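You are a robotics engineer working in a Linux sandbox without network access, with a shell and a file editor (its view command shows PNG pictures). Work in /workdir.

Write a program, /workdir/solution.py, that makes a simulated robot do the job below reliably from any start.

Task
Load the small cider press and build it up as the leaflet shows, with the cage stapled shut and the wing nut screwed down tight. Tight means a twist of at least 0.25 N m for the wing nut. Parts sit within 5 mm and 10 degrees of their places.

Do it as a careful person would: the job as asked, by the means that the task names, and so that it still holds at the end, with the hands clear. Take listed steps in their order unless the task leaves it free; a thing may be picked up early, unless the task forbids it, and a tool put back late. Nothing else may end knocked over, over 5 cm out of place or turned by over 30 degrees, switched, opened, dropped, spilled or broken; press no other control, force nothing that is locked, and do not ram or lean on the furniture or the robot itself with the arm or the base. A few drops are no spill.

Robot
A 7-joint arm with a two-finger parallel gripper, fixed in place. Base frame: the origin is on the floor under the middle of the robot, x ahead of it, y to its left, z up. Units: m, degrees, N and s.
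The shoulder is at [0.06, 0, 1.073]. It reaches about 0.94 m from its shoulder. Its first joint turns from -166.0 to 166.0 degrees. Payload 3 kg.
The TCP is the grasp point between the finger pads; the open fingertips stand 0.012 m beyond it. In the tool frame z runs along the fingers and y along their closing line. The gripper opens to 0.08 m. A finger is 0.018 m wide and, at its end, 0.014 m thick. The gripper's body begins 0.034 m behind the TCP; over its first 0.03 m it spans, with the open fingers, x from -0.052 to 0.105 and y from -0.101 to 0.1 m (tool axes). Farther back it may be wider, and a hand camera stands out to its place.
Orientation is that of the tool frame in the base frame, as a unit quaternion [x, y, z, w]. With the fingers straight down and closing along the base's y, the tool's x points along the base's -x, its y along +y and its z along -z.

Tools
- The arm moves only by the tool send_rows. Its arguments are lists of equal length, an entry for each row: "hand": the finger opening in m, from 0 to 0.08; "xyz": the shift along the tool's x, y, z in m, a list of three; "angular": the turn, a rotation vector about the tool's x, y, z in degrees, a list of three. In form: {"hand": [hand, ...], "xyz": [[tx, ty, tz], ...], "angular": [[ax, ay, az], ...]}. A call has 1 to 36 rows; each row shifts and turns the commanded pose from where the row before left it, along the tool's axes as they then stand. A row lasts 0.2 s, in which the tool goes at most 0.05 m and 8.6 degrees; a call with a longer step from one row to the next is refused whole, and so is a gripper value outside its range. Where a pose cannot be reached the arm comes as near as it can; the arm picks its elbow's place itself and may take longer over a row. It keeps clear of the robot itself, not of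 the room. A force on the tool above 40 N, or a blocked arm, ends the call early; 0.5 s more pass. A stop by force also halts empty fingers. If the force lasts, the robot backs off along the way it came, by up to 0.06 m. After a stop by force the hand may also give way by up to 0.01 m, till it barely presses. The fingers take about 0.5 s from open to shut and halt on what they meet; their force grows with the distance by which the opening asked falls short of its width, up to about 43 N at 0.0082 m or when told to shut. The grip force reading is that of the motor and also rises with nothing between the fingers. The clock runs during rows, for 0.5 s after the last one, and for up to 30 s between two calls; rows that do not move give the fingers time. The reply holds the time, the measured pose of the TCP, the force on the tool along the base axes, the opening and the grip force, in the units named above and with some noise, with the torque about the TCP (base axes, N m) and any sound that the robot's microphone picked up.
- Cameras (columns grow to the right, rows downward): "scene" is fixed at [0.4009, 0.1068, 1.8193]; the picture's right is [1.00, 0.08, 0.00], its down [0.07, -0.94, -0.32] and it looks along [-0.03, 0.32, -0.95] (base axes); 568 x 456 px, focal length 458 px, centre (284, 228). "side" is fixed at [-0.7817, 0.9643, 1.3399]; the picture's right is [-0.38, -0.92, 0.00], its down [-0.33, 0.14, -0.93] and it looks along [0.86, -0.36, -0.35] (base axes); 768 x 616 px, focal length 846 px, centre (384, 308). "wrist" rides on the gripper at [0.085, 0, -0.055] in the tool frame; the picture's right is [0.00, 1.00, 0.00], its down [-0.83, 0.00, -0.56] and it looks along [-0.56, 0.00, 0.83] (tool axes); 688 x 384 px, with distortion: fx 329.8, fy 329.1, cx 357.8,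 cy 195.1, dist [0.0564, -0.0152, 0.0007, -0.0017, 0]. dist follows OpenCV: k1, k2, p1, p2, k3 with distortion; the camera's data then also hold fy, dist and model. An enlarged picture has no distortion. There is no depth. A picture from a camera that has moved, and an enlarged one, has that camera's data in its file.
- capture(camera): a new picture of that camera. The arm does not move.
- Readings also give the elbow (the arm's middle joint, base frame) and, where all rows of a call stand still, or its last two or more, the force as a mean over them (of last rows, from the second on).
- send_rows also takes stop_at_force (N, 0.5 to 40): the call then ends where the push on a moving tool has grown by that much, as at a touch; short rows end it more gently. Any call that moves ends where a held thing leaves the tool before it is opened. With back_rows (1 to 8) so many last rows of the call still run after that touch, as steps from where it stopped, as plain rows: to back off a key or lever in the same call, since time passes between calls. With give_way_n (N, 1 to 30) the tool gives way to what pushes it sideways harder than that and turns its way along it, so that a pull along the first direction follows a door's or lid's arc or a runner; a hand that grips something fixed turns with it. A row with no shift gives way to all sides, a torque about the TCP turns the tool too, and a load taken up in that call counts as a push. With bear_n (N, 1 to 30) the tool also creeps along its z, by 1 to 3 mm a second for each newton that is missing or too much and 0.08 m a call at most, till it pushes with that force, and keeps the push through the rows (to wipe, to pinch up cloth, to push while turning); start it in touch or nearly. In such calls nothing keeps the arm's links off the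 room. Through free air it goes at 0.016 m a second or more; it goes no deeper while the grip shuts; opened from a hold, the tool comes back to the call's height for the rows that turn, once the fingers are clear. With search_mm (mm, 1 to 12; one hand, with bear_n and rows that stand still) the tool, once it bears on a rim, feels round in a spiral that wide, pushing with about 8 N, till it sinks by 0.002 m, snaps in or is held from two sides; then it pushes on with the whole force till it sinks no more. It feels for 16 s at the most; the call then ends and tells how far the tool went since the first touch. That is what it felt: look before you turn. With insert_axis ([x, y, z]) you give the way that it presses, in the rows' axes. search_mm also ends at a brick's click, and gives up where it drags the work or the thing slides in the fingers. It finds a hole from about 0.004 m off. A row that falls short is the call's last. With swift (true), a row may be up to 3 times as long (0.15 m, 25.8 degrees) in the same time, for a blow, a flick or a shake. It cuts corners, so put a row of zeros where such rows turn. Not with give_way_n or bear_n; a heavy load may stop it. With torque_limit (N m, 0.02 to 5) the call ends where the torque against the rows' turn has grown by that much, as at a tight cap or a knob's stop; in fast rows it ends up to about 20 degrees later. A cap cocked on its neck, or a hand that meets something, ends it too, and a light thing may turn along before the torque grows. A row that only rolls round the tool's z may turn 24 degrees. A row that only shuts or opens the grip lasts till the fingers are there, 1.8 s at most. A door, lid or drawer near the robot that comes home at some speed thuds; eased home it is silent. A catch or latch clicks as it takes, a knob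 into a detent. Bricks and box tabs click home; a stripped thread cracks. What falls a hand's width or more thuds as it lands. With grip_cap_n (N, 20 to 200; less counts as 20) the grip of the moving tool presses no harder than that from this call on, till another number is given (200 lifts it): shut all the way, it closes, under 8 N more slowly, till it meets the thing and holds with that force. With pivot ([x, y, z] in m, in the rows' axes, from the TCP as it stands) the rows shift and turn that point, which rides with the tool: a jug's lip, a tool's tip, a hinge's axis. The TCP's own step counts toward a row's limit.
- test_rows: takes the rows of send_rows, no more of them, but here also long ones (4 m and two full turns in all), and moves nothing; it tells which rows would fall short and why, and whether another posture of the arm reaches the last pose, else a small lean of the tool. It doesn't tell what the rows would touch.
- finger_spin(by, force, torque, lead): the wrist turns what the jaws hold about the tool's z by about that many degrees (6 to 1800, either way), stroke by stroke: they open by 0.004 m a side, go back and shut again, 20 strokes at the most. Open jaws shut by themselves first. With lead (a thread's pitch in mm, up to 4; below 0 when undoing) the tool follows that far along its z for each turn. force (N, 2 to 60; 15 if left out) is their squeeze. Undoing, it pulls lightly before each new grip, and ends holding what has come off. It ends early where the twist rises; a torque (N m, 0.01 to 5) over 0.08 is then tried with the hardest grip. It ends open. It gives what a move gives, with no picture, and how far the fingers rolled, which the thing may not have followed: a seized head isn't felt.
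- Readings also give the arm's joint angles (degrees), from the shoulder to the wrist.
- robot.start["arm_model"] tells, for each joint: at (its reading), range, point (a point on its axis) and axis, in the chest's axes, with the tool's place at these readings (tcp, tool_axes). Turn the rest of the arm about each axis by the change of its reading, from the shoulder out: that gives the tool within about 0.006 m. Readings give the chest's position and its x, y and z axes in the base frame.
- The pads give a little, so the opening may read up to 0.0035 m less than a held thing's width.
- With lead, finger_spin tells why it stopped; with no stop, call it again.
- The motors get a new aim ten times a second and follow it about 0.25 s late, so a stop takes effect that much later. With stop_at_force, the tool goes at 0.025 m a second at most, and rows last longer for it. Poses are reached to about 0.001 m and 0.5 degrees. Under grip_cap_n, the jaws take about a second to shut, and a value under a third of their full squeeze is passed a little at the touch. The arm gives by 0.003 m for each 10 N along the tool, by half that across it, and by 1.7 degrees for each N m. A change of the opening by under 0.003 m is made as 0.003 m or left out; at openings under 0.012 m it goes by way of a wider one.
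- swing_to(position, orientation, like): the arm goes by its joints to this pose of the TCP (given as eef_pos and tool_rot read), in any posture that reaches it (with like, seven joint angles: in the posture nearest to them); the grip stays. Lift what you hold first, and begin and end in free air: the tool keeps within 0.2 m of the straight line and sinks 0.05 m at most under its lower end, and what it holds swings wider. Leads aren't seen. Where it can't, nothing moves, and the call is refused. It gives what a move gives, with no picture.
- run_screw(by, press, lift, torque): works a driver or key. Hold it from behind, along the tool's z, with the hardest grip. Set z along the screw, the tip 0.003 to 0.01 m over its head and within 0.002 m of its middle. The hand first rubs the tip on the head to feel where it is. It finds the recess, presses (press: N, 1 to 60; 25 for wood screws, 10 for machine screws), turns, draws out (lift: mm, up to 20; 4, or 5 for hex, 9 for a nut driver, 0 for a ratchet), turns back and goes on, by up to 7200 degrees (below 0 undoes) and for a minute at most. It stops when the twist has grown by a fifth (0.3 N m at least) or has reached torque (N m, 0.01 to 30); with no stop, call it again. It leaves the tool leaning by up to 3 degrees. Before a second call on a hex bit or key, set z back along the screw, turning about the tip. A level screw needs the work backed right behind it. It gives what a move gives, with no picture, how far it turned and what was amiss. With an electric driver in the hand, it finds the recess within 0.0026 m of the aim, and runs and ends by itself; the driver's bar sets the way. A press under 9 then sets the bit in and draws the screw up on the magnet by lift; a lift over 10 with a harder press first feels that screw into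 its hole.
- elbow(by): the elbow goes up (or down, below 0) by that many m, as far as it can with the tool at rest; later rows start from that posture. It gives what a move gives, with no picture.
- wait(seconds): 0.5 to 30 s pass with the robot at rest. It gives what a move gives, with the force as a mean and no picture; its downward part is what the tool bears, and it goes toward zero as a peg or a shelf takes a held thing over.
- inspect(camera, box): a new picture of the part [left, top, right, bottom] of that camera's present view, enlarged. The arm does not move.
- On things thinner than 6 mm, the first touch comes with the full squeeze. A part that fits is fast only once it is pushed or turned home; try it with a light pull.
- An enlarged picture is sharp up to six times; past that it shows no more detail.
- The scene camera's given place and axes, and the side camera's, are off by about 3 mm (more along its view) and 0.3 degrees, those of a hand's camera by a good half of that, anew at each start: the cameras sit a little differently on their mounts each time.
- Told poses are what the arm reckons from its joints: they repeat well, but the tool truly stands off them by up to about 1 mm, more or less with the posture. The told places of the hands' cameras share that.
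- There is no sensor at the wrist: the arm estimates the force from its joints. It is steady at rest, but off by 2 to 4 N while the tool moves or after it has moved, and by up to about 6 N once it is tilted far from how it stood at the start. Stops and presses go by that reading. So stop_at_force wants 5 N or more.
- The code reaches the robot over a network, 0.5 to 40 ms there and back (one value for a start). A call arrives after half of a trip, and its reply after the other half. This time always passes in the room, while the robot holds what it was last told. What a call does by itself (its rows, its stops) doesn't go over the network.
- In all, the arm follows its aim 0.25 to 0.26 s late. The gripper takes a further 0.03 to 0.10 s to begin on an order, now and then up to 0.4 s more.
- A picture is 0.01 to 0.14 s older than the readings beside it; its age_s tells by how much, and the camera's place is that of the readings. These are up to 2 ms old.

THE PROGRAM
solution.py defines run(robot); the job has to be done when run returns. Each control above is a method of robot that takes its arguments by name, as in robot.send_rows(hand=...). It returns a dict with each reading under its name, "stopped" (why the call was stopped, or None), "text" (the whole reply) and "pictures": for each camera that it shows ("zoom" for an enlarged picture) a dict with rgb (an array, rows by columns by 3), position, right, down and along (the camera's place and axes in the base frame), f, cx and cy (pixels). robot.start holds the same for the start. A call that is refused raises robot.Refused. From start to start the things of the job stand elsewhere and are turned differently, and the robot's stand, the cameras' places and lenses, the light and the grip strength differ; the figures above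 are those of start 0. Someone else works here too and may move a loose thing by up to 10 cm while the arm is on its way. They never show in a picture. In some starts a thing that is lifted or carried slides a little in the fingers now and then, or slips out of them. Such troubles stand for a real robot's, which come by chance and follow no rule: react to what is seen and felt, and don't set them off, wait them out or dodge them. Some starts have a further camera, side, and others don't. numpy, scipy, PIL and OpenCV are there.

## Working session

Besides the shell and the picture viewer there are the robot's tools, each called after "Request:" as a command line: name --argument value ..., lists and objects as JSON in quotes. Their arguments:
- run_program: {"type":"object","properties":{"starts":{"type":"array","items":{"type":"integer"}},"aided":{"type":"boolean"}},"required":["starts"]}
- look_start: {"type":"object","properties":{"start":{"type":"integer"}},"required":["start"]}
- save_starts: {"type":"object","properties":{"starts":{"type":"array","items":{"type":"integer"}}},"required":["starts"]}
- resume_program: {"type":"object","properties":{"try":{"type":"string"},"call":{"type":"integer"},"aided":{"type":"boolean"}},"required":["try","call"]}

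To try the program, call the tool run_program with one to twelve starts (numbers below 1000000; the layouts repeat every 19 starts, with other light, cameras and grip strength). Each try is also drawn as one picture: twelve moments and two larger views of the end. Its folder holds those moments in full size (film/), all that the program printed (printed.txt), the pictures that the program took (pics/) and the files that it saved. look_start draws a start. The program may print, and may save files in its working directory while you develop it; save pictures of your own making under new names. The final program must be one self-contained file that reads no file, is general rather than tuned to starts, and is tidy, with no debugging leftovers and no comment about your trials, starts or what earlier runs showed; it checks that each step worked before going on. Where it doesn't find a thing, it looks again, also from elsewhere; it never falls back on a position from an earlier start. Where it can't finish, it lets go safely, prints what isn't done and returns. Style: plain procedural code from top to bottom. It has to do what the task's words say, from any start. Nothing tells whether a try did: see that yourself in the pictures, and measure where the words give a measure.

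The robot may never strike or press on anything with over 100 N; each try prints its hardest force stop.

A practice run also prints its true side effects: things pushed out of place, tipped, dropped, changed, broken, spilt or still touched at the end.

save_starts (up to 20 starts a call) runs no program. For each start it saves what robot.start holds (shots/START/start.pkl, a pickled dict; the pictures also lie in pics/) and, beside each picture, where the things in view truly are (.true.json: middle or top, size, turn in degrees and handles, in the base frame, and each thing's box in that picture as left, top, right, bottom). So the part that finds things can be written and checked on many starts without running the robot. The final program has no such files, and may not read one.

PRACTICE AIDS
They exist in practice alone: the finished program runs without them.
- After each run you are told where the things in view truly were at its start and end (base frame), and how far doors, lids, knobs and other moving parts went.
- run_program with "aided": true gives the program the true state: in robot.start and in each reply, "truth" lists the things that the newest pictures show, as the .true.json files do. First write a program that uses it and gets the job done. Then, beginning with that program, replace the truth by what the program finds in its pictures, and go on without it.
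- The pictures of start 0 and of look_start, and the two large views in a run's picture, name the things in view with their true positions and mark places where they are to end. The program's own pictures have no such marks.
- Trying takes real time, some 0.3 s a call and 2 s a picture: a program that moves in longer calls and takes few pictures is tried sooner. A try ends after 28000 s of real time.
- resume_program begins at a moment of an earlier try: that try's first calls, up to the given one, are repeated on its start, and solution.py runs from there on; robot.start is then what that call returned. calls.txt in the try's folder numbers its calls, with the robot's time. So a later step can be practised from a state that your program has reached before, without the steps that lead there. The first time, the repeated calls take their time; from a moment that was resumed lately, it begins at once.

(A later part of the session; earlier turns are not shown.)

```bash
cd /workdir && cat src/h_handle.py && cat src/d_vision.py
```

```text
# ---------------------------------------------------------------- picking up and setting down

GRIP = dict(bundle=25)
FITS_TO = dict(cage='cage', staple='cage', board='cage', block='board')
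NUDGES = [(0, 0, 0), (0, 0, 0), (0, 1.5, 0), (0, -1.5, 0), (1.8, 0, 0), (-1.8, 0, 0)]
DOWN_WITHIN = dict(bundle=2, cage=1.5, staple=3.3, board=2, block=2.5, plate=3.3, nut=3.3)  # mm above its place, at the first try


def rise(w, height):
    """Go straight up, with care while the fingers are still beside something."""
    top = raised(w['aim'], height)
    return move(w, [raised(w['aim'], min(height, 0.025))], 0.006, stop_at_force=15) and (height <= 0.025 or move(w, [top], 0.02))


def holding(w):
    """Whether the fingers still hold their part. If they don't, it is taken as lost below them."""
    thing = w['held']
    if thing and (w['width'] < 0.4 * thing['grasp']['width'] or 'left the tool' in str(w['stopped'])):
        pose = w['tool'] @ thing['in_hand']
        thing.update(pose=shift(*pose[:2, 3], BENCH) @ turn(z=yaw_of(pose)), lost=True)
        w.update(held=None, dropped=True)
        set_fingers(w, 0.03)
    return w['held'] is not None


def reach_for(w, pick):
    """Bring the open fingers round a part, looking twice on the way. Returns False if it has moved or something is in the way."""
    thing, planned = pick['thing'], tool_for(pick)
    if not travel(w, raised(planned, 0.07)):
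        pick['grasp']['cost'] += 2
        return False
    set_fingers(w, pick['opening'])
    for height in (0.028, 0):
        if not find_near(w, wrist_view(w), thing):
            return False
        distance, angle = apart(planned, tool_for(pick))
        if distance > 0.007 or angle > 7:
            return False
        if not move(w, [raised(tool_for(pick), max(height, 0.022)), raised(tool_for(pick), height)], 0.005, stop_at_force=12):
            pick['grasp']['cost'] += 2
            thing['lost'] = w['dropped']
            return False
    settle(w)
    return True


def roll_block(block):
    """Take a block to lie a quarter turn further round: its 18 and 20 mm sides look alike, but the fingers tell them apart."""
    x, y, z = down_of(block)
    rest = resting('block', (0, np.sign(y), 0) if abs(y) > 0.5 else UPRIGHT if abs(x) > 0.5 else (1, 0, 0))
    angle = yaw_of(block['pose'] @ inverse(rest)) + 90 if abs(y) > 0.5 else yaw_of(block['pose'] @ turn(z=90)) - 90
    block['pose'] = shift(*middle_of(block)[:2], BENCH) @ turn(z=angle) @ rest


def pick_up(w, pick):
    """Grip a part and lift it. Returns False, with empty fingers, if that fails."""
    thing, grasp = pick['thing'], pick['grasp']
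    if reach_for(w, pick):
        set_fingers(w, 0, grip_cap_n=GRIP.get(thing['kind'], 200))
        unsure = thing['kind'] == 'block' and (w['dropped'] or fallen(thing))
        if unsure and (w['width'] > 0.0184) != (grasp['width'] > 0.019) and w['width'] > 0.015:
            roll_block(thing)
        elif abs(w['width'] - grasp['width']) < 0.005:
            thing.update(in_hand=inverse(w['tool']) @ gripped(thing, grasp, pick['skew']), grasp=grasp, placed=False)
            thing['in_hand'][1, 3] = inverse(grasp['pose'])[1, 3]
            w['held'] = thing
            way = [shift(*pick['aside'] * share) @ raised(w['aim'], 0.003) for share in (0, 1)]
            move(w, way + [raised(way[-1], 0.03)], 0.006)
            if holding(w):
                see_hold(w, wrist_view(w))
            return holding(w)
        else:
            grasp['cost'] += 1
            thing['lost'] = True
        set_fingers(w, pick['opening'])
    rise(w, max(0.005, tool_for(pick)[2, 3] + 0.07 - w['aim'][2, 3]))
    return False


def adapted(w, kind, goal):
    """A part's goal in the press, made to suit the parts that it fits to as they were seen. A staple has some play in its eyes."""
    poses = [inverse(goal) @ thing['pose'] for thing in w['things'] if thing['kind'] == FITS_TO.get(kind) and thing.get('placed')]
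    if kind in ('staple', 'block'):
        x, y = (EYE_X, EYE_Y) if kind == 'staple' else (PLACES['block'][0], 25)
        ends = [min(apply(pose, np.array([[-x, y, 0], [x, y, 0]]) * MM), key=lambda p: abs(p[0])) for pose in poses]
        low, high = sorted(ends, key=lambda p: p[1])
        middle, (across, along, _) = (low + high) / 2, high - low
        angle = -np.degrees(np.arctan2(across, along))
        if kind == 'staple':
            return goal @ shift(*middle[:2]) @ turn(z=angle - np.clip(angle / 2, -3, 3))
        return goal @ shift(middle[0]) @ turn(z=angle)
    if kind == 'board':
        cage = min(poses, key=lambda pose: abs(yaw_of(pose)))
        return goal @ shift(0.7 * cage[0, 3], 0.5 * cage[1, 3] + 0.5 * MM)
    return set_down_pose(w, kind, goal) @ shift(0.6 * poses[0][0, 3] if poses else 0)


def lower(w, goal_now, way, at_press):
    """Carry the held part along a way in, to the pose that goal_now gives, till it bears.

    Where it bears too soon, it is lifted, looked at and tried again a little
    to one side. Returns whether it got all the way down.
    """
    thing = w['held']

    def tool_at(offset, nudge=(0, 0, 0)):
        goal = goal_now()
        return shift(*turn(z=yaw_of(goal))[:3, :3] @ np.add(offset, nudge) * MM) @ goal @ inverse(thing['in_hand'])

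    for attempt, nudge in enumerate(NUDGES):
        for _ in range(3):
            if not (travel(w, tool_at(way[0])) and holding(w)):
                return False
            view = wrist_view(w)
            if not see_hold(w, view):
                return False
            if at_press:
                see_press(w, view, FITS_TO.get(thing['kind']))
            distance, angle = apart(w['aim'], tool_at(way[0]))
            if distance < 0.006 and angle < 6:
                break
        top = tool_at(way[0])
        if clearance([(HAND, tool_at((0, 0, 0)))], obstacles_of(w)) < 0.001:
            return False
        if move(w, [tool_at(offset, nudge) for offset in way], 0.004, stop_at_force=10):
            settle(w)
            move(w, [tool_at((*way[-1][:2], -3), nudge)], 0.0025, stop_at_force=8)
        if not holding(w):
            return False
        above = (w['tool'] - tool_at((0, 0, 0)))[2, 3]
        if above < (DOWN_WITHIN[thing['kind']] + 0.3 * attempt + 3 * (not at_press)) * MM:
            if at_press and thing['kind'] == 'cage':
                move(w, [tool_at((0, 0, max(above, 0) / MM + 0.4))], 0.001, stop_at_force=8)
            return True
        move(w, [raised(w['aim'], 0.004), top], 0.005, stop_at_force=15)
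    return False


def let_go(w, rolls=False):
    """Open the fingers and take the hand up, first drawing it back if the part is to roll over or lies above the fingers."""
    thing = w['held']
    thing['pose'], w['held'] = w['tool'] @ thing['in_hand'], None
    opening = roll_opening(thing['kind'], w['width']) if rolls else release_opening(w['width'])
    if rolls and bench_room(w['aim'], opening) < 0.001:
        send(w, [raised(w['aim'], 0.002 - bench_room(w['aim'], opening))])
    set_fingers(w, opening)
    if rolls:
        move(w, [w['aim'] @ shift(z=-DRAW_BACK)], 0.004, stop_at_force=12)
    elif thing['grasp']['pinch']:
        ways = [w['aim'] @ shift(z=-back) for back in (0, 0.01, 0.02, 0.03, 0.045)]
        clear = [tool for tool in ways if column_room(gripper(tool, w['opening'] + 0.002), [body(thing)], 0.001, 0.001) >= 0.001]
        move(w, (clear + ways[-1:])[:1], 0.005, stop_at_force=12)
    rise(w, 0.07)


def put_at_edge(w, tool):
    """Stand the held bundle on the bench's edge. The lower finger feels for that edge, starting from a pose just beyond it."""
    thing = w['held']
    if not (travel(w, raised(tool, 0.09)) and holding(w)):
        return
    if move(w, [raised(tool, 0.005)], 0.006, stop_at_force=10) and not move(w, [w['aim'] @ shift(z=0.025)], 0.003, stop_at_force=7):
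        free = w['aim'] @ shift(z=-0.001)
        move(w, [free, raised(free, -0.006)], 0.002, stop_at_force=6)
        if holding(w):
            thing.update(pose=w['tool'] @ thing['in_hand'], lost=True)
            w['held'] = None
            set_fingers(w, 0.075)
    move(w, [w['aim'] @ shift(z=-0.005 if holding(w) else -0.035)], 0.005, stop_at_force=12)
    rise(w, 0.09)


def put_on_bench(w, spot):
    """Set the held part down at a pose outside the press. Returns whether the hand is empty."""
    thing = w['held']
    if hangs_over(spot @ inverse(thing['in_hand'])):
        put_at_edge(w, spot @ inverse(thing['in_hand']))
    elif lower(w, lambda: spot, WAYS_IN['staple'] if thing['kind'] == 'staple' else [(0, 0, 22), (0, 0, 6)], False):
        rolls = thing['grasp']['pinch'] and comes_to_rest(thing['kind'], -spot[2:3, :3])[0] @ -spot[2, :3] < 0.99
        let_go(w, rolls)
        thing.update(pose=spot, lost=rolls)
        if not rolls:
            find_near(w, wrist_view(w), thing)
    return not holding(w)


def slide_out(w, thing):
    """Push or draw a part that cannot be gripped where it lies into the open. Returns whether there is a way to."""
    slide = plan_slide(w, thing) if on_bench(w, thing) else None
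    if slide is None or not travel(w, raised(slide[0], 0.09)):
        return False
    first, way, drawn = slide
    set_fingers(w, 0)
    ready = move(w, [raised(first, 0.004 * drawn)], 0.006, stop_at_force=10)
    if ready and (not drawn or not move(w, [raised(first, -0.007)], 0.002, stop_at_force=6)):
        first = raised(w['aim'], -0.002 * drawn)
        move(w, [first, shift(*way) @ first], 0.005, stop_at_force=12)
        if not drawn:
            move(w, [shift(*-0.004 * unit(way)) @ w['aim']], 0.004)
    rise(w, 0.09)
    set_fingers(w, 0.03)
    thing['lost'] = w['dropped'] = True
    return True


def present_grasp(w):
    return dict(w['held']['grasp'], pose=inverse(w['held']['in_hand']))


def put_in_press(w):
    """Put the held part into a free place and see that it sits there. Returns whether the hand is empty."""
    thing, kind, grasp = w['held'], w['held']['kind'], w['held']['grasp']
    distance, angle = apart(grasp['pose'], inverse(thing['in_hand']))
    held_by = grasp if distance < 0.003 and angle < 4.5 else present_grasp(w)
    goal = best_goal(w, thing, held_by, free_places(w, kind), state_of(w['chain'], w['aim'], w['joints']))[1]
    if goal is None:
        return False
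    place = inverse(w['press']['pose']) @ goal
    if not lower(w, lambda: adapted(w, kind, w['press']['pose'] @ place), WAYS_IN[kind], True):
        grasp['cost'] += 1
        return not holding(w)
    let_go(w)
    thing.update(pose=adapted(w, kind, w['press']['pose'] @ place), placed=kind != 'nut')
    if kind == 'nut':
        return True
    view = wrist_view(w)
    see_press(w, view)
    thing['lost'] = not shows(w, view, thing, 0.18)
    thing['placed'] = not thing['lost'] and sits_at(thing, w['press']['pose'] @ place)
    return True


# ---------------------------------------------------------------- the wing nut

PITCH, NUT_SEAT = 1.75 * MM, (FLOOR + 135) * MM
TWIST = 0.6  # as the arm reads it; well over what is asked, since the reading is rough
LEAD = 30  # the fingers take the hub this far round towards the wings, which they push once the hub slips


def see_nut(w, nut):
    """Open the fingers wide of the wings and place the nut on the spindle. Returns how far it stands above the plate."""
    set_fingers(w, 0.068)
    view = wrist_view(w)
    see_press(w, view)
    shape, others = SHAPES['nut'], others_in_view(w, nut)
    black = (likeness(view, 'nut') - 0.3) * ~silhouette(view, view['hand'])
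    poses = [shift(*w['press']['pose'][:2, 3], nut['pose'][2, 3]) @ turn(z=yaw_of(nut['pose']) + angle) for angle in range(-90, 90, 3)]
    pose = max(poses, key=lambda pose: black[silhouette(view, [(shape, pose)])].sum())
    nut['pose'] = fit(view, shape, pose, others, (0.3, 0.3, 2, 0.01, 0.01, 2), SPREADS[1:])
    nut['lost'] = edge_support(view, *body(nut), others) < 0.4
    return nut['pose'][2, 3] - BENCH - NUT_SEAT


def grip_nut(w, nut):
    """Roll the open hand back round the nut, to where a stroke begins, and close it. Returns whether it holds the hub."""
    back = (w['joints'][6] + yaw_of(w['aim']) - yaw_of(nut['pose']) + LEAD - FIRST_ROLL + 45) % 180 + FIRST_ROLL - 45 - w['joints'][6]
    tool = tool_pose(apply(nut['pose'], [0, 0, 0.016]), yaw_of(w['aim']))
    send(w, [tool @ turn(z=angle) for angle in np.linspace(0, back, int(abs(back) / 22) + 2)])
    settle(w)
    set_fingers(w, 0)
    return abs(w['width'] - 0.026) < 0.005


def tighten(w, idle):
    """Turn on in small steps, reading the twist at rest. Returns whether the nut is tight."""
    for _ in range(10):
        send(w, [w['aim'] @ turn(z=2.5)] * 3)
        if w['moment'][2] - idle > TWIST:
            return True
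    return False


def screw_down(w, nut):
    """Run the nut, which has been set on the spindle, down in half turns and tighten it."""
    point, idle, tight = apply(nut['pose'], [0, 0, 0.016]), [0.0], False
    tool = tool_pose(point, bearing(w['chain'], point)[0] + 225)
    require(travel(w, raised(tool, 0.05)), 'the wing nut cannot be reached')
    set_fingers(w, 0.068)
    move(w, [tool], 0.008, stop_at_force=12)
    for _ in range(26):
        gap = see_nut(w, nut)
        if tight or nut['lost']:
            break
        if not grip_nut(w, nut):
            continue
        in_hand, near = inverse(w['tool']) @ nut['pose'], gap < 0.0014
        start = raised(w['aim'], -0.001 if gap > 0.0095 else 0)  # a light push, for the thread to take
        angles = np.arange(0, LAST_ROLL - w['joints'][6], 5 if near else 15)[1:]
        if send(w, [start @ turn(z=angle) @ shift(z=PITCH * angle / 360) for angle in angles], torque_limit=0.45):
            idle.append(w['moment'][2])
        elif gap < 0.003:
            tight = tighten(w, np.median(idle))
        nut['pose'] = w['tool'] @ in_hand
    nut['placed'] = tight and gap < 0.002 and not nut['lost']
    rise(w, 0.07)
    require(nut['placed'] or nut['lost'], 'the wing nut is not tight')

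# ---------------------------------------------------------------- pictures

def camera_pose(picture):
    pose = shift(*picture['position'])
    pose[:3, :3] = Rotation.from_matrix(np.c_[picture['right'], picture['down'], picture['along']]).as_matrix()
    return pose


def make_view(w, camera, picture):
    """A picture with its camera's pose, put right by what is known of that camera's mount."""
    told = camera_pose(picture)
    view = dict(camera=camera, told=told, pose=told @ w['mount_error'][camera], f=picture['f'],
                centre=np.array([picture['cx'], picture['cy']]), rgb=picture['rgb'], hand=[],
                log=cv2.GaussianBlur(np.log(picture['rgb'].astype(np.float32) + 15), (0, 0), 0.7))
    if camera == 'wrist':
        view['tool'] = told @ inverse(w['mount'])
        view['hand'] = fingers(view['tool'], w['width'])
    return view


def project(view, points):
    local = apply(inverse(view['pose']), points)
    return view['centre'] + view['f'] * local[..., :2] / np.maximum(local[..., 2:], 1e-3)


def on_level(view, pixels, z):
    """Where the rays through some pixels meet the level z."""
    flat = (np.atleast_2d(pixels) - view['centre']) / view['f']
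    rays = np.c_[flat, np.ones(len(flat))] @ view['pose'][:3, :3].T
    return view['pose'][:3, 3] + rays * (z - view['pose'][2, 3]) / np.minimum(rays[:, 2:], -1e-3)


def in_picture(view, pixels, border=3):
    return ((pixels > border) & (pixels < np.array(view['rgb'].shape[1::-1]) - border)).all(-1)


def enlarge(w, camera, centre, width):
    """A new picture of a part of a camera's view, so many pixels wide."""
    size = np.array(w['lens'][camera]['rgb'].shape[1::-1])
    span = size * np.clip(width / size[0], 1 / 6, 1)
    corner = np.clip(centre - span / 2, 0, size - span)
    reply = w['robot'].inspect(camera=camera, box=[int(round(v)) for v in (*corner, *(corner + span))])
    return make_view(w, camera, reply['pictures']['zoom'])


def wrist_view(w, points=None, border=25):
    """A picture from the wrist, enlarged about some points if given."""
    lens = w['lens']['wrist']
    size = np.array(lens['rgb'].shape[1::-1])
    if points is None:
        return enlarge(w, 'wrist', size / 2, size[0])
    whole = dict(pose=w['tool'] @ w['mount'], f=lens['f'], centre=np.array([lens['cx'], lens['cy']]))
    pixels = np.clip(project(whole, points), 0, size)
    low, high = pixels.min(0) - border, pixels.max(0) + border
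    return enlarge(w, 'wrist', (low + high) / 2, ((high - low) / size).max() * size[0])


def scene_view(w, points):
    """One sharp picture of the part of the scene camera's view that holds the points, joined from enlarged ones."""
    lens = w['lens']['scene']
    size = np.array(lens['rgb'].shape[1::-1])
    whole = dict(pose=camera_pose(lens), f=lens['f'], centre=np.array([lens['cx'], lens['cy']]))
    pixels = np.clip(project(whole, points), 0, size)
    low, high = pixels.min(0), pixels.max(0)
    scale = (lens['position'][2] - BENCH) / lens['f'] / MM
    span = size / scale
    centre = (whole['centre'] - low) * scale
    joined = np.zeros((*((high - low) * scale).astype(int)[::-1], 3), np.uint8)
    columns, rows = (np.linspace(a + s / 2, b - s / 2, int(np.ceil((b - a) / (0.96 * s)))) for a, b, s in zip(low, high, span))
    for x in columns:
        for y in rows:
            tile = enlarge(w, 'scene', np.array([x, y]), span[0])
            k = lens['f'] * scale / tile['f']
            warp = np.c_[k * np.eye(2), centre - 0.5 - k * (tile['centre'] - 0.5)]
            cv2.warpAffine(tile['rgb'], warp, joined.shape[1::-1], joined, borderMode=cv2.BORDER_TRANSPARENT)
    return make_view(w, 'scene', dict(lens, rgb=joined, f=lens['f'] * scale, cx=centre[0], cy=centre[1]))


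# ---------------------------------------------------------------- fitting shapes to edges

def hidden(points, eye, shape, pose):
    """Which points a shape hides from the eye."""
    back = inverse(pose)
    points, eye = apply(back, points), apply(back, eye)
    rays = unit(eye - points)
    near = np.linalg.norm(np.cross(shape['middle'] - points, rays), axis=1) < shape['radius']
    out = np.zeros(len(points), bool)
    if near.any():
        slope = rays[near] @ shape['planes'][:, :3].T
        slope[np.abs(slope) < 1e-9] = 1e-9
        meet = -(points[near] @ shape['planes'][:, :3].T + shape['planes'][:, 3] + 1e-4) / slope
        enter = np.maximum.reduceat(np.where(slope < 0, meet, 0), shape['first'], axis=1)
        leave = np.minimum.reduceat(np.where(slope > 0, meet, 9), shape['first'], axis=1)
        out[near] = (np.maximum(enter, 0) < np.minimum(leave, np.linalg.norm(eye - points[near], axis=1)[:, None])).any(1)
    return out


def seen_edges(view, shape, pose, others=(), most=700):
    """The edge samples of a shape that a view shows: points, pixels, normals in the picture, and which lie on an outline."""
    eye = view['pose'][:3, 3]
    rays = unit(apply(inverse(pose), eye) - shape['points'])
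    left, right = (shape['left'] * rays).sum(1) > 0, (shape['right'] * rays).sum(1) > 0
    index = np.flatnonzero(((left ^ right) | (shape['sharp'] & left)) & (np.abs((shape['along'] * rays).sum(1)) < 0.9))
    index = index[in_picture(view, project(view, apply(pose, shape['points'][index])))]
    index = index[::1 + len(index) // most]
    for other, other_pose in [(shape, pose), *others]:
        index = index[~hidden(apply(pose, shape['points'][index]), eye, other, other_pose)]
    points = apply(pose, shape['points'][index])
    pixels = project(view, points)
    along = unit(project(view, points + 1e-4 * shape['along'][index] @ pose[:3, :3].T) - pixels)
    return points, pixels, along[:, ::-1] * [-1, 1], (left ^ right)[index]


def nearest_edges(view, pixels, normals, spread):
    """Along each normal, the offset to the picture's nearest strong edge, and its strength from 0 to 1."""
    offsets = np.arange(-2.5 * spread - 1, 2.5 * spread + 1.01, 0.5)
    profile = 0
    for aside in (-1.5, 0, 1.5):
        places = (pixels + aside * normals[:, ::-1] * [-1, 1] - 0.5)[:, None] + offsets[:, None] * normals[:, None]
        profile = profile + cv2.remap(view['log'], places.astype(np.float32), None, cv2.INTER_LINEAR, borderMode=cv2.BORDER_REPLICATE) / 3
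    slope = np.linalg.norm(profile[:, 2:] - profile[:, :-2], axis=2)
    before, here, after = slope[:, :-2], slope[:, 1:-1], slope[:, 2:]
    offsets = offsets[2:-2] + 0.25 * (before - after) / np.minimum(before - 2 * here + after, -1e-6)
    peaks = here * ((here >= before) & (here > after))
    best = np.arange(len(pixels)), (peaks ** 2 / (peaks ** 2 + 0.15 ** 2) * np.exp(-0.5 * (offsets / spread) ** 2)).argmax(1)
    return offsets[best] * (peaks[best] > 0), peaks[best] ** 2 / (peaks[best] ** 2 + 0.06 ** 2)


def pixels_per_mm(view, point):
    return view['f'] * MM / np.linalg.norm(point - view['pose'][:3, 3])


def edge_terms(view, shape, pose, others, spread):
    """Edge points, the pixels that each goes along its normal per m that it moves, its offset and its weight."""
    points, pixels, normals, _ = seen_edges(view, shape, pose, others)
    if not len(points):
        return points, points, np.zeros(0), np.zeros(0)
    spread = max(1.3, spread * pixels_per_mm(view, points.mean(0)))
    offsets, strength = nearest_edges(view, pixels, normals, spread)
    local = apply(inverse(view['pose']), points)
    slopes = np.c_[normals, -(normals * local[:, :2]).sum(1) / local[:, 2]] * view['f'] / local[:, 2:]
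    return points, slopes @ view['pose'][:3, :3].T, offsets, strength / (1 + (2 * offsets / spread) ** 2)


def motion_terms(points, slopes, frame):
    """Pixels per mm of shift and per degree of turn about the axes of a frame."""
    axes = frame[:3, :3]
    return np.c_[slopes @ axes * MM, np.radians(np.cross(points - frame[:3, 3], slopes) @ axes)]


def nudge(change):
    return shift(*(change[:3] * MM)) @ turn(*change[3:])


ON_BENCH, PERCHED = np.array([[30, 30, 0.01, 0.01, 0.01, 30], [30, 30, 10, 10, 10, 30]])
SPREADS = (3, 2, 1.5, 1, 0.7, 0.5, 0.5)


def fit_motion(view, bodies, frame, freedom, others=(), spreads=SPREADS):
    """The motion that lays some bodies together on to the edges of a picture.

    The freedom tells how far they may shift (mm) and turn (degrees) along the
    axes of the frame, and the spreads how far (mm) edges are sought in each round.
    """
    motion, total, stiffness = np.eye(4), np.zeros(6), 4 / np.asarray(freedom, float) ** 2
    for spread in spreads:
        matrix, vector = np.diag(stiffness), -stiffness * total
        moved = [(shape, motion @ pose) for shape, pose in bodies]
        for i, (shape, pose) in enumerate(moved):
            points, slopes, offsets, weights = edge_terms(view, shape, pose, [*moved[:i], *moved[i + 1:], *others, *view['hand']], spread)
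            terms = motion_terms(points, slopes, motion @ frame)
            matrix, vector = matrix + terms.T @ (terms * weights[:, None]), vector + terms.T @ (weights * offsets)
        change = np.linalg.solve(matrix, vector) * (1.3 if spread > 1 else 1)
        motion, total = motion @ frame @ nudge(change) @ inverse(frame), total + change
    return motion


def fit(view, shape, pose, others=(), freedom=None, spreads=SPREADS):
    """The pose near a given one at which a shape lies on the edges of a picture."""
    if freedom is None:
        freedom = ON_BENCH + np.array([0, 0, 0.2, 2, 2, 0]) * (shape is SHAPES['nut'] and tilt_of(pose) > 20)
    return fit_motion(view, [(shape, pose)], shift(*apply(pose, shape['middle'])), freedom, others, spreads) @ pose


def edge_support(view, shape, pose, others=()):
    """From 0 to 1, how well a picture bears out a shape's outlines at a pose."""
    points, pixels, normals, outline = seen_edges(view, shape, pose, [*others, *view['hand']])
    if not outline.any():
        return 0.0
    tolerance = max(1.3, 0.6 * pixels_per_mm(view, points.mean(0)))
    offsets, strength = nearest_edges(view, pixels[outline], normals[outline], 1.5 * tolerance)
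    return float((strength * np.exp(-0.5 * (offsets / tolerance) ** 2)).sum() / max(outline.sum(), 40))


def calibrate(views, press):
    """Fit the error of a camera's mount together with the place of the press. Returns both."""
    error, total = np.eye(4), np.zeros(12)
    stiffness = 10 / np.array([2, 2, 2, 0.2, 0.2, 0.2, *ON_BENCH]) ** 2
    for spread in (6, 5, 4, 3, 3, 2, 2, 1.5, 1.5, 1, 1, 1, 0.7, 0.7):
        matrix, vector = np.diag(stiffness), -stiffness * total
        for view in views:
            view['pose'] = view['told'] @ error
            points, slopes, offsets, weights = edge_terms(view, SHAPES['press'], press, view['hand'], spread)
            terms = np.c_[-motion_terms(points, slopes, view['pose']), motion_terms(points, slopes, press)]
            matrix, vector = matrix + terms.T @ (terms * weights[:, None]), vector + terms.T @ (weights * offsets)
        change = np.linalg.solve(matrix, vector)
        error, press, total = error @ nudge(change[:6]), press @ nudge(change[6:]), total + change
    return error, press
```

```bash
cd /workdir && cat src/f_plan.py
```

```text
# ---------------------------------------------------------------- choosing grasps

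ORDER = ('bundle', 'cage', 'staple', 'board', 'block', 'plate', 'nut')

# Where the parts go in the press: x and z in mm; a second one goes opposite the first.
PLACES = dict(bundle=(0, FLOOR), cage=(0, FLOOR), staple=(EYE_X, FLOOR + EYE_TOP), board=(0, FLOOR + 62),
              block=(19.1, FLOOR + 94), plate=(0, FLOOR + 114), nut=(0, FLOOR + 145))
COUNTS = dict(bundle=2, cage=2, staple=2, board=2, block=2, plate=1, nut=1)

# The way into the press, as offsets (mm) from the place. The hand stops at the first and looks, and goes straight down from the last.
# A cage half pushes its bundle home, and comes down well clear of the tray's rib.
WAYS_IN = dict(
    bundle=[(0, 6, 28), (0, 3, 14), (0, 0, 9)],
    cage=[(0, 7, 24), (0, 5, 16), (0, -3, 15), (0, -3, 7), (0, 2, 6.5)],
    staple=[(0, 0, 30), (0, 0, 24)],
    board=[(0, 4, 42), (0, 0, 34)],
    block=[(0, 0, 16), (0, 0, 9)],
    plate=[(0, 0, 57), (0, 0, 51)],
    nut=[(0, 0, 22), (0, 0, 16)])

# Where the fingers can hold a part: the point (mm), the direction of the pads' faces, the width (mm) and a cost.
HOLDS = dict(
    bundle=[((0, 31, 52), 0, 46, 0)] + [((x, 30.5, 56), 0, 45, 0.3) for x in (-19, 19)],
    cage=[((*spun(np.array([0, 61.2]), a), 86), a, 9, abs(a) / 40) for a in SLAT_ANGLES[1:-1]],
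    staple=[((0, 0, 16), 0, 28, 0), ((0, 0, 22.5), 90, 10, 0.5)],
    board=[((x, 25, 32), 0, 14, abs(x) / 50) for x in (-32, -19.3, 0, 19.3, 32)] + [((0, 25, 44.7), 90, 16, 3)],
    block=[((0, y, 19.5), 90, 18, abs(y) / 50) for y in (-38, -30, -21, 0, 21, 30, 38)],
    plate=[((0, 0, 22.5), a, 28, 0) for a in range(0, 180, 20)],
    nut=[((0, 0, 16), 0, 26, 0), ((0, 0, 19), 90, 58, 1.5)])
# The same for a part that has fallen over: a point between the pads (mm), the line that they close along, and the width (mm).
PINCHES = dict(
    bundle=[((x, y, 31), (0, 0, 1), 61) for x, y in ((-33, 33), (33, 33), (-33, 19), (33, 19), (0, 42), (0, 18))],
    cage=[((*spun(np.array([0, 61.2]), a), z), (*spun(np.array([0, 1]), a), 0), 8) for a in SLAT_ANGLES[[0, -1]] for z in (38, 52)]
    + [((x, 11, 78.6), (0, 0, 1), 13) for x in (-79, 79)],
    staple=[((0, 0, 15), (0, 1, 0), 28), ((0, 4, 18), (1, 0, 0), 10)],
    board=[((x, 30, 6), (0, 1, 0), 47) for x in (-15, 0, 15)] + [((0, 49, 6), (0, 0, 1), 12)]
    + [((0, 36.5, 18.3), (0, 0.68, -0.73), 51)],
    block=[((0, y, z), line, width) for y in (-39, -27, 27, 39) for z, line, width in ((19.5, (1, 0, 0), 18), (10, (0, 0, 1), 20))],
    plate=[((0, 0, 4), (*line, 0), 56) for line in circle(1, corners=12)[:6]] + [((0, 20, 4), (0, 0, 1), 8)],
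    nut=[((0, 0, 19), (*spun(np.array([1, 0]), a), 0), 58) for a in (0, 12, -12)] + [((x, 0, 19), (0, 0, 1), 22) for x in (-23, 23)])
# Each part's centre of mass (mm), and the ways of lying (see DOWNS) from which it is more easily righted than from the others.
BALANCE = dict(bundle=(0, 28, 31), cage=(0, 38, 48), staple=(0, 0, 10), board=(0, 26, 11.7), block=(0, 0, 10), plate=(0, 0, 7), nut=(0, 0, 12.5))
HANDIER = dict(cage=[(0, 1, 0)], staple=[(1, 0, 0), (-1, 0, 0)], board=[(0, -0.92, 0.4)], block=[(0, 1, 0), (0, -1, 0)],
               nut=[(0.3, 1, 0), (-0.3, 1, 0)])
BOARD_TILT = (0, -0.79, -0.62)  # a board is let go so that it is balanced on the bench and on the lower finger, which is then drawn out
DRAW_BACK = 0.06  # how far the fingers go back from a part that is to roll over
NO_BETTER = 10  # the cost of setting a fallen part down as it lay
LEANS = (0, 9, -9, 17, -17, 24, -24, 31, -31, 38, -38, 45, -45, 52, 60)
TIPS = [(0, angle) for angle in (0, 4, -4, 8, -8, 12, -12)]
TURNS = [(angle, 0) for angle in (0, 20, -20, 35, -35, 48, -48, 58, -58)]
# Ways to slide a part: where the fingers go (0 is behind it, more is on its top), and their yaw from its way and their lean.
SLIDES = [*product([0], range(0, 360, 30), (0, 20, 40, -17, -28)), *product((0.85, 0.7, 0.55, 0.3), (0, 30, -30), (0, -17, -28)),
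          *product((0.85, 0.7, 0.55, 0.3), (180, 150, 210), (20, 40))]
FIRST_ROLL, LAST_ROLL = -135, 45  # of the last joint, in screwing


def places_of(w, kind):
    x, z = PLACES[kind]
    return [w['press']['pose'] @ turn(z=180 * side) @ shift(x * MM, 0, z * MM) for side in range(COUNTS[kind])]


def free_places(w, kind):
    taken = [middle_of(thing) for thing in w['things'] if thing['kind'] == kind and thing.get('placed')]
    return [place for place in places_of(w, kind)
            if all(np.linalg.norm(apply(place, SHAPES[kind]['middle']) - point) > 0.015 for point in taken)]


def loose(w, kinds=ORDER):
    return [thing for thing in w['things'] if thing['kind'] in kinds and not thing.get('placed')]


def in_press(w, thing):
    return np.linalg.norm((middle_of(thing) - w['press']['pose'][:3, 3])[:2]) < 0.082


def on_bench(w, thing):
    return not in_press(w, thing) and (thing['kind'] != 'staple' or fallen(thing))


def twins(kind, pose):
    """The poses in which a part does the same in the press."""
    return [pose @ turn(z=angle) for angle in range(0, 360, 30 if kind in ('plate', 'nut') else SYMMETRY.get(kind, 360))]


def upright_grasps(kind):
    """The grasps of a standing part, in its frame. A long part should be seen along its longer side."""
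    standing = resting(kind, UPRIGHT)
    for (point, yaw, width, cost), flip, lean in product(HOLDS[kind], (0, 180), LEANS):
        pose = tool_pose(np.array(point) * MM, yaw + flip, lean)
        behind = max(0, (pose[:3, 3] - SHAPES[kind]['middle']) @ turn(z=yaw + flip)[:3, 0]) * dict(cage=1, block=0.2).get(kind, 0)
        yield dict(pose=pose, width=width * MM, lean=lean, pinch=False, spares=((0.014, 0), (0.006, 0.6)), release=standing, settled=standing,
                   later=0, cost=cost + abs(lean) / 70 + 0.15 * (lean < 0) + behind / 0.008)


def bench_room(tool, opening):
    """How much the hand at a pose has to spare above the bench."""
    return min(lowest([(HAND, tool)]) - 0.006, lowest(fingers(tool, opening)) - 0.0008)


def comes_to_rest(kind, downs):
    """For each direction of a part's frame that points down as it is let go, the one that does once it has rolled to rest."""
    arms = SHAPES[kind]['corners'] - np.array(BALANCE[kind]) * MM
    for _ in range(200):
        foot = arms[(downs @ arms.T).argmax(1)]
        downs = unit(downs - 0.02 * unit(foot - downs * (foot * downs).sum(1, keepdims=True)))
    return downs


def better_attitudes(kind, down):
    """The ways to let a fallen part go so that it surely comes upright, or at least lies handier than it does.

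    Returns the directions that point down as it is let go, those that do at rest, and the costs. The first leaves it as it is.
    """
    aims = unit(np.array([UPRIGHT, *HANDIER.get(kind, [])], float))
    handy = (aims @ down).max() > 0.85
    aims = aims[:0 if kind == 'bundle' else 1 if handy else None]
    heights, angles = np.linspace(-1, 1, 2000), 2.39996 * np.arange(2000)
    downs = np.vstack([aims, np.c_[np.sqrt(1 - heights ** 2)[:, None] * np.c_[np.cos(angles), np.sin(angles)], heights]])
    rests, found = comes_to_rest(kind, downs), [(down, down, NO_BETTER)]
    for number, aim in enumerate(aims):
        tilts = downs[(downs @ downs[rests @ aim < 0.95].T).max(1) < np.cos(0.13)]
        if number == 0 and kind == 'board':
            tilts = [unit(np.array(BOARD_TILT))] if handy else []
        found += [(new, aim, 2.0 * (number > 0) + np.linalg.norm(new - aim) * 2) for new in tilts]
    return map(np.array, zip(*found))


def roll_opening(kind, width):
    return width + (0.024 if kind == 'board' else 0.012)


def best_release(kind, pose, width, attitudes):
    """How best to set a fallen part down by a grasp: its pose as it is let go, its pose at rest, and the cost.

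    Where the hand would meet the bench first, the part is let go a little above it. A bundle
    is stood on the bench's edge, for which its weight has to be well beyond the fingertips.
    """
    beyond = apply(inverse(pose), np.array(BALANCE[kind]) * MM)[2] - FINGER['high'][2]
    if kind == 'bundle' and beyond > 0.012:
        return resting(kind, UPRIGHT), resting(kind, UPRIGHT), max(0, 0.018 - beyond) / 0.004
    downs, aims, costs = attitudes
    depths = [(apply(frame, shape['corners']) @ downs.T).max(0)
              for shape, frame in [(SHAPES[kind], np.eye(4))] + gripper(pose, roll_opening(kind, width))]
    falls = np.max([depths[0], depths[1] + 0.008, depths[2] + 0.004, depths[3] + 0.004], axis=0) - depths[0]
    leans = np.degrees(np.arccos(np.clip(downs @ pose[:3, 2], -1, 1)))
    costs = np.r_[costs[0], np.where((falls < 0.035) & (leans < 86), costs + falls / 0.015 + (leans / 60) ** 2, np.inf)[1:]]
    best = costs.argmin()
    release = resting(kind, downs[best])
    corners = apply(release, SHAPES[kind]['corners'])
    foot, aim = shift(*corners[corners[:, 2].argmin()]), release[:3, :3] @ aims[best]
    settled = foot @ turn(*unit(np.cross(aim, UPRIGHT)) * np.degrees(np.arccos(min(1, -aim[2])))) @ inverse(foot) @ release
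    settled[2, 3] -= apply(settled, SHAPES[kind]['corners'])[:, 2].min()
    return raised(release, falls[best] * (best > 0)), settled, costs[best]


def spare_openings(tool, width, part):
    """The (spare opening, cost) with which tilted fingers can come straight down round a part, the cheapest first."""
    found, hand_room = [], column_room([(HAND, tool)], [part], 0.001, 0.007)
    for spare, cost in ((0.014, 0), (0.026, 0.2), (0.006, 0.2)):
        room = column_room(fingers(tool, width + spare), [part], 0.001, 0.006)
        if min(room, hand_room) >= 0.001:
            found.append((spare, cost + (0.006 - room) / 0.006 + (0.007 - hand_room) / 0.004))
    return sorted(found, key=lambda f: f[1])


def fallen_grasps(kind, down):
    """The grasps of a fallen part, each with the best way to set it down again."""
    lying, attitudes = raised(resting(kind, down), BENCH), list(better_attitudes(kind, down))
    for (point, line, width), flip, lean in product(PINCHES[kind], (1, -1), LEANS):
        point, line = apply(lying, np.array(point) * MM), flip * lying[:3, :3] @ unit(np.array(line))
        if abs(line[2]) < 0.45:
            tool = tool_pose(point, np.degrees(np.arctan2(line[0], -line[1]))) @ turn(x=-np.degrees(np.arcsin(line[2])))
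            tool = tool @ shift(z=min(0, bench_room(tool @ turn(y=lean), width * MM + 0.008) - 0.0008) / -tool[2, 2]) @ turn(y=lean)
            x, _, z = apply(inverse(tool), point)
            spares = spare_openings(tool, width * MM, (SHAPES[kind], lying)) if abs(x) < 0.008 and z < 0.0095 else []
            if spares:
                pose = inverse(lying) @ tool
                release, settled, later = best_release(kind, pose, width * MM, attitudes)
                yield dict(pose=pose, width=width * MM, lean=lean, pinch=True, spares=spares, release=release, settled=settled, later=later,
                           cost=abs(lean) / 140 + np.hypot(x, z) / 0.015 + (180 - tilt_of(pose)) / 60 * (kind in ('staple', 'block')))


def grasps_of(w, thing):
    """The grasps of a part as it lies, the cheapest first."""
    kind, key = thing['kind'], (thing['kind'], *down_of(thing).round(1) * fallen(thing))
    if key not in w['grasps']:
        grasps = fallen_grasps(kind, down_of(thing)) if fallen(thing) else upright_grasps(kind)
        grasps = [g for g in grasps if clearance(gripper(g['pose'], g['width'] + 0.005), [(SHAPES[kind], np.eye(4))]) > 0.0004]
        w['grasps'][key] = sorted(grasps, key=lambda grasp: grasp['cost'])
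    return w['grasps'][key]


def column_room(bodies, obstacles, least, most):
    """The least gap, up to most, that some bodies have on a way straight up; it stops at one under the least."""
    for height in (0, 0.02, 0.05, 0.09, 0.01, 0.035, 0.07, 0.12):
        most = clearance([(shape, raised(pose, height)) for shape, pose in bodies], obstacles, most)
        if most < least:
            break
    return most


def tightness(w, tool, opening, obstacles, least=0.0006):
    """0 where the arm has ample room to come straight down to a pose, more where it has less, and infinite where it can't.

    The fingers need the least room given.
    """
    if bench_room(tool, opening) < 0:
        return np.inf
    stretches = [wrist_distance(w['chain'], raised(tool, height)) for height in (0, 0.1, 0.2)]
    if max(stretches[:2]) > REACH:
        return np.inf
    hand_room = column_room([(HAND, tool)], obstacles, 0.003, 0.009)
    if hand_room < 0.003:
        return np.inf
    finger_room = column_room(fingers(tool, opening), obstacles, least, 0.003)
    joints = posture(w['chain'], tool)
    arm_room = 0 if joints is None else arm_clearance(w['chain'], joints, obstacles, 0.02)
    if finger_room < least or arm_room < 0.005:
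        return np.inf
    above = posture(w['chain'], raised(tool, 0.07))
    if above is None or abs(above[6] - joints[6]) > 45:
        return np.inf
    return ((0.009 - hand_room) / 0.004 + (0.003 - finger_room) / 0.002 + max(0, 0.0006 - finger_room) / 0.0007 + (0.02 - arm_room) / 0.01
            + max(0, max(stretches) - 0.69) / 0.03 + max(0, 25 - joints[5]) / 12 + max(0, abs(joints[6] + 45) - 140) / 30)


def way_out(w, thing, pose, tool, width):
    """The level shift that a part needs before it can be lifted straight up, or None."""
    if not on_bench(w, thing):
        return np.zeros(3)
    obstacles, part = obstacles_of(w, [thing]), [(SHAPES[thing['kind']], pose)]
    least = min(clearance([(part[0][0], raised(pose, 0.002))], obstacles, 0.002), 0.002) - 0.0005
    if column_room([(part[0][0], raised(pose, 0.004))], obstacles, least, 0.002) >= least:
        return np.zeros(3)
    outward = bearing_from(w['press']['pose'], apply(pose, part[0][0]['middle']))
    for length in (0.01, 0.02, 0.035):
        for angle in (0, 40, -40, 80, -80):
            aside = length * turn(z=outward + angle)[:3, 0]
            if max(wrist_distance(w['chain'], shift(*aside) @ raised(tool, height)) for height in (0, 0.1)) > REACH:
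                continue
            ways = [[(shape, shift(*(share * aside + [0, 0, 0.002])) @ p) for shape, p in part + gripper(tool, width)] for share in (0.3, 0.65, 1)]
            if all(clearance(bodies, obstacles, 0.002) >= least for bodies in ways) and column_room(ways[-1], obstacles, 0.003, 0.003) >= 0.003:
                return aside
    return None


def bearing_from(pose, point):
    return np.degrees(np.arctan2(point[1] - pose[1, 3], point[0] - pose[0, 3]))


def gripped(thing, grasp, skew):
    """A part's pose once the fingers have closed on it, turning and tipping it by the two angles of the skew."""
    tool = thing['pose'] @ grasp['pose']
    tip = turn(*skew[1] * np.cross(tool[:3, 1], [0, 0, 1]))
    return shift(*tool[:3, 3]) @ turn(z=skew[0]) @ tip @ shift(*-tool[:3, 3]) @ thing['pose']


def tool_for(pick):
    tool = gripped(pick['thing'], pick['grasp'], pick['skew']) @ pick['grasp']['pose']
    return raised(tool, max(0, -bench_room(tool, pick['opening'])))


def cost_of_skew(skew):
    return abs(skew[0]) / 12 + abs(skew[1]) / 3


def pick_option(w, thing, grasp, skew=(0, 0)):
    """How to pick a part up by a grasp, or None."""
    tool = gripped(thing, grasp, skew) @ grasp['pose']
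    if wrist_distance(w['chain'], tool) > REACH:
        return None
    pose, obstacles = gripped(thing, grasp, (skew[0], 0)), obstacles_of(w, [thing])
    angle = np.radians(abs(skew[0]) + abs(skew[1]))
    for spare, cost in grasp['spares']:
        opening = max(grasp['width'] / np.cos(angle) + 0.02 * np.tan(angle) + spare, 0.014)
        if opening > 0.08 or clearance(gripper(tool, opening), [body(thing)], 0.002) < 0.0003:
            continue
        cost += tightness(w, tool, opening, obstacles) + cost_of_skew(skew)
        swept = [(SHAPES[thing['kind']], gripped(thing, grasp, (share * skew[0], 0))) for share in (0.33, 0.67, 1) if skew[0]]
        if np.isfinite(cost) and clearance(swept, obstacles, 0.002) >= 0.002:
            aside = way_out(w, thing, pose, tool, grasp['width'])
            if aside is not None:
                return dict(thing=thing, grasp=grasp, skew=skew, opening=opening, aside=aside, cost=cost + grasp['cost'])
    return None


def release_opening(width):
    return max(width + 0.004, 0.013)


def set_down_pose(w, kind, place):
    """Where a part is let go: a little off the tray's rib. The second bundle leaves room for a finger beside the first."""
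    offset = dict(bundle=0.8, cage=0.7, board=0.5).get(kind, 0) * MM
    for first in w['things']:
        if kind == first['kind'] == 'bundle' and first.get('placed'):
            ends = apply(inverse(place) @ first['pose'], [[-0.025, 0, 0], [0.025, 0, 0]])
            offset = np.clip(0.0032 + ends[:, 1].max(), 0.001, 0.005)
    return place @ shift(y=offset)


def cost_of_placing(w, thing, grasp, goal):
    """How tight it is to put a part at a goal in the press by a grasp. The fingers may just touch its neighbours as they open."""
    kind, obstacles, opening = thing['kind'], obstacles_of(w, [thing]), release_opening(grasp['width'])
    pose = set_down_pose(w, kind, goal)
    cost = tightness(w, pose @ grasp['pose'], opening, obstacles, -0.001)
    aside = pose @ shift(y=WAYS_IN[kind][0][1] * MM, z=min(WAYS_IN[kind][0][2], 25) * MM)
    return max(cost, tightness(w, aside @ grasp['pose'], grasp['width'], obstacles)) if np.isfinite(cost) else cost


def best_goal(w, thing, grasp, places, start):
    """The cheapest (cost, goal) at which a part, coming from the tool pose start, can be put into one of the places."""
    kind, best = thing['kind'], (np.inf, None)
    for goal in (twin for place in places for twin in twins(kind, place)):
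        cost = cost_of_placing(w, thing, grasp, goal)
        if cost < best[0]:
            tool = set_down_pose(w, kind, goal) @ grasp['pose']
            turning = abs(state_of(w['chain'], tool, posture(w['chain'], tool))[3] - start[3]) / PER_DEGREE
            cost += turning / 600 + turning ** 2 * abs(grasp['lean']) / 1.5e6
            best = min(best, (cost, goal), key=lambda b: b[0])
    return best


def plan_direct(w, things, places, skews=((0, 0),)):
    """The best way to take one of some parts straight to one of the places, or None."""
    best, choices = None, [(skew, grasp, thing) for thing in things for skew in skews[:1 if fallen(thing) else None]
                           for grasp in grasps_of(w, thing) if tilt_of(grasp['pose']) > 105]
    for skew, grasp, thing in sorted(choices, key=lambda c: cost_of_skew(c[0]) + c[1]['cost']):
        if best and grasp['cost'] + cost_of_skew(skew) + 0.3 >= best['cost']:
            break
        pick = pick_option(w, thing, grasp, skew)
        if pick and (best is None or pick['cost'] < best['cost']):
            tool = tool_for(pick)
            pick['cost'] += best_goal(w, thing, grasp, places, state_of(w['chain'], tool, posture(w['chain'], tool)))[0]
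            if pick['cost'] < (best['cost'] if best else np.inf):
                best = pick
    return best


def best_pick(w, thing, enough=0.0):
    """The best way to pick a part up and set it down elsewhere, or None; the search ends at one that costs no more than enough."""
    best = None
    for skew, grasp in product(TURNS[:5] if fallen(thing) else TIPS[:5] + TURNS[1:], grasps_of(w, thing)):
        if best is None or enough < best['cost'] > grasp['cost'] + grasp['later'] + cost_of_skew(skew):
            pick = pick_option(w, thing, grasp, skew)
            if pick and (best is None or pick['cost'] + grasp['later'] < best['cost']):
                best = dict(pick, cost=pick['cost'] + grasp['later'])
    return best


def best_placings(w, thing, places):
    """The few cheapest (cost, grasp) for putting a part into the press, or for righting it, wherever it comes from."""
    found, goals = [], [twin for place in places for twin in twins(thing['kind'], place)[::3 if thing['kind'] in ('plate', 'nut') else 1]]
    for grasp in grasps_of(w, thing):
        if len(found) > 3 and grasp['cost'] > found[3][0]:
            break
        costs = [cost_of_placing(w, thing, grasp, goal) for goal in goals if tilt_of(grasp['pose']) > 105]
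        cost = grasp['cost'] + min(*costs, np.inf, 3 + grasp['later'] if fallen(thing) and grasp['later'] < NO_BETTER else np.inf)
        if np.isfinite(cost):
            found = sorted(found + [(cost, grasp)], key=lambda f: f[0])
    return [(cost, grasp) for cost, grasp in found[:4] if cost < found[0][0] + 1]


def built_up_to(w, kind):
    """The world as it will be when it is the turn of a kind of part."""
    done = ORDER[:ORDER.index(kind)]
    things = [thing for thing in w['things'] if thing['kind'] not in done]
    return dict(w, things=things + [dict(kind=k, pose=place, placed=True) for k in done for place in places_of(w, k)])


def hangs_over(tool):
    """Whether the hand at a pose reaches below the bench's top."""
    return lowest([(HAND, tool)]) < -0.04


def spot_at_edge(w, thing, grasp):
    """A free pose on the bench's front edge for a bundle that is held by its top and bottom, with the level hand beyond the edge; or None."""
    obstacles, best = obstacles_of(w, [thing]), (np.inf, None)
    for x, roll in product(np.arange(-0.55, 0.56, 0.025), (0, 180)):
        tool = w['press']['pose'] @ shift(x, -w['edge'] - 0.022, SHAPES['bundle']['middle'][2]) @ turn(x=-90) @ turn(z=roll)
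        spot = tool @ inverse(grasp['pose'])
        room = clearance([(SHAPES['bundle'], spot)], obstacles, 0.07)
        if room > 0.035 and np.linalg.norm(apply(tool, [0, 0, -0.207])[:2]) > 0.4 and posture(w['chain'], tool) is not None:
            cost = tightness(w, raised(tool, 0.09), grasp['width'], obstacles) + (0.07 - room) / 0.02
            best = min(best, (cost + 2 * np.linalg.norm(tool[:3, 3] - middle_of(thing)), spot), key=lambda b: b[0])
    return best[1]


def spot_on_bench(w, thing, grasp):
    """A free pose on the bench at which a part can be set down by a grasp, and from which it is well taken on; or None."""
    kind, shape, chain = thing['kind'], SHAPES[thing['kind']], w['chain']
    rest, settled = grasp['release'], grasp['settled']
    if hangs_over(raised(rest, BENCH) @ grasp['pose']):
        return spot_at_edge(w, thing, grasp)
    later, obstacles = built_up_to(w, kind), obstacles_of(w, [thing])
    later['things'] = [other for other in later['things'] if other is not thing]
    placings = best_placings(later, dict(kind=kind, pose=settled), free_places(w, kind))
    tool = w['tool'] if thing is w['held'] else thing['pose'] @ grasp['pose']
    yaw = twist_and_lean(tool)[0] - twist_and_lean(rest @ grasp['pose'])[0]
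    choices = []
    for point in shifts_within(0.6, 0.035) + w['press']['pose'][:3, 3]:
        radius, from_press = bearing(chain, point)[1], np.linalg.norm(point - w['press']['pose'][:3, 3])
        if 0.42 < radius < 0.76 and from_press > 0.2 and cv2.pointPolygonTest(w['bench'], point[:2], True) > shape['radius'] - 0.02:
            cost = 3 * np.linalg.norm(point[:2] - tool[:2, 3]) + 4 * abs(radius - 0.58)
            choices += [(cost + abs(wrap(angle)) / 200, shift(*point) @ turn(z=yaw + angle)) for angle in range(0, 360, 20)]
    best = np.inf, None
    for cost, spot in sorted(choices, key=lambda c: c[0]):
        if cost > best[0] - 1:
            break
        room = clearance([(shape, spot @ settled)], obstacles, 0.06 if grasp['pinch'] else 0.035)
        if room >= 0.035:
            tools = [spot @ rest @ grasp['pose'] @ shift(z=-back) for back in (0, DRAW_BACK)[:1 + grasp['pinch']]]
            cost += max(tightness(w, tool, grasp['width'] + 0.006, obstacles) for tool in tools) + grasp['pinch'] * (0.06 - room) / 0.02
            if cost < best[0]:
                picks = [(placing - g['cost'], pick_option(later, dict(kind=kind, pose=spot @ settled), g)) for placing, g in placings]
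                cost += min([placing + pick['cost'] - placings[0][0] for placing, pick in picks if pick], default=np.inf)
                best = min(best, (cost, spot @ rest), key=lambda c: c[0])
    return best[1]


def behind_part(thing, tool, along):
    """The tool, with shut fingers, moved to just behind a part and close above the bench."""
    tool = shift(*-(SHAPES[thing['kind']]['radius'] + 0.04) * along) @ raised(tool, 0.003 - lowest(fingers(tool, 0)))
    for _ in range(8):
        tool = shift(*(clearance(fingers(tool, 0), [body(thing)]) - 0.006) * along) @ tool
    return tool


def upon_part(thing, tool, along, share):
    """The same with the fingertips on the part, a share of the way to its front; None where they find no low, level face there."""
    shape, corners = SHAPES[thing['kind']], apply(thing['pose'], SHAPES[thing['kind']]['corners'])
    front = corners[corners @ along > (corners @ along).max() - 0.002].mean(0)
    tool = shift(*share * (front - tool[:3, 3])[:2], corners[:, 2].max() - BENCH - lowest(fingers(tool, 0))) @ tool
    for _ in range(8):
        tool = raised(tool, -min(clearance(fingers(tool, 0), [body(thing)]), lowest(fingers(tool, 0))))
    tips = np.vstack([apply(pose, finger['probes']) for finger, pose in fingers(tool, 0)])
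    tips = tips[tips[:, 2] < tips[:, 2].min() + 0.0003]
    gaps = [gap_to_points(shape, apply(inverse(thing['pose']), tips + ahead * along), 0.002) for ahead in (0, 0.003)]
    return raised(tool, 0.002) if max(gaps) < 0.001 and 0.004 < tips[0, 2] - BENCH < 0.04 else None


def open_ends(w, thing, along):
    """The (cost, length) of the ways along which a part can slide in a direction: the more in the open it ends, the cheaper."""
    shape, obstacles, middle = SHAPES[thing['kind']], obstacles_of(w, [thing]), middle_of(thing)
    least, ends = clearance([(shape, raised(thing['pose'], 0.002))], obstacles, 0.004) - 0.001, []
    nearest = min(0.12, np.linalg.norm((middle - w['press']['pose'][:3, 3])[:2]) - 0.003)
    for steps in range(1, 17):
        way = 0.01 * steps * along
        part, (x, y, _) = [(shape, shift(*way) @ raised(thing['pose'], 0.002))], apply(inverse(w['press']['pose']), middle + way)
        if y + w['edge'] < shape['radius'] + 0.02 or np.hypot(x, y) < nearest or clearance(part, obstacles, 0.004) < least:
            break
        if steps % 2 == 0 and steps > 2:
            crowding, far = 0.12 - column_room(part, obstacles, 0, 0.12), max(0, bearing(w['chain'], middle + way)[1] - 0.68)
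            ends.append((crowding / 0.015 + far / 0.01 + steps / 8, 0.01 * steps))
    return ends


def plan_slide(w, thing):
    """How to slide a part that is hemmed in, or too far off, into the open with the shut fingers, or None.

    They push it from behind, or draw it by its top. Gives the tool's first pose, its shift, and whether it is drawn.
    """
    obstacles, best = obstacles_of(w, [thing]), (np.inf, None)
    ends = {heading: open_ends(w, thing, turn(z=heading)[:3, 0]) for heading in range(0, 360, 15)}
    headings = sorted(filter(ends.get, ends), key=lambda heading: min(ends[heading]))
    for heading, (share, yaw, lean) in product(headings, SLIDES):
        along, cost = turn(z=heading)[:3, 0], abs(lean) / 40 + (yaw % 180 > 0) + (share > 0)
        if cost + min(ends[heading])[0] + 0.5 >= best[0]:
            continue
        tool = tool_pose(middle_of(thing), heading + yaw, lean)
        tool = upon_part(thing, tool, along, share) if share else behind_part(thing, tool, along)
        if tool is None or clearance([(HAND, shift(*0.012 * along) @ tool)], [body(thing)]) < 0.003:
            continue
        tight = tightness(w, tool, 0, obstacles + [body(thing)])
        for end_cost, length in ends[heading]:
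            if cost + tight + min(ends[heading])[0] < best[0]:
                tight = max(tight, tightness(w, shift(*length * along) @ tool, 0, obstacles))
                best = min(best, (cost + tight + end_cost, (tool, (length + 0.006) * along, share > 0)), key=lambda b: b[0])
    return best[1]
```

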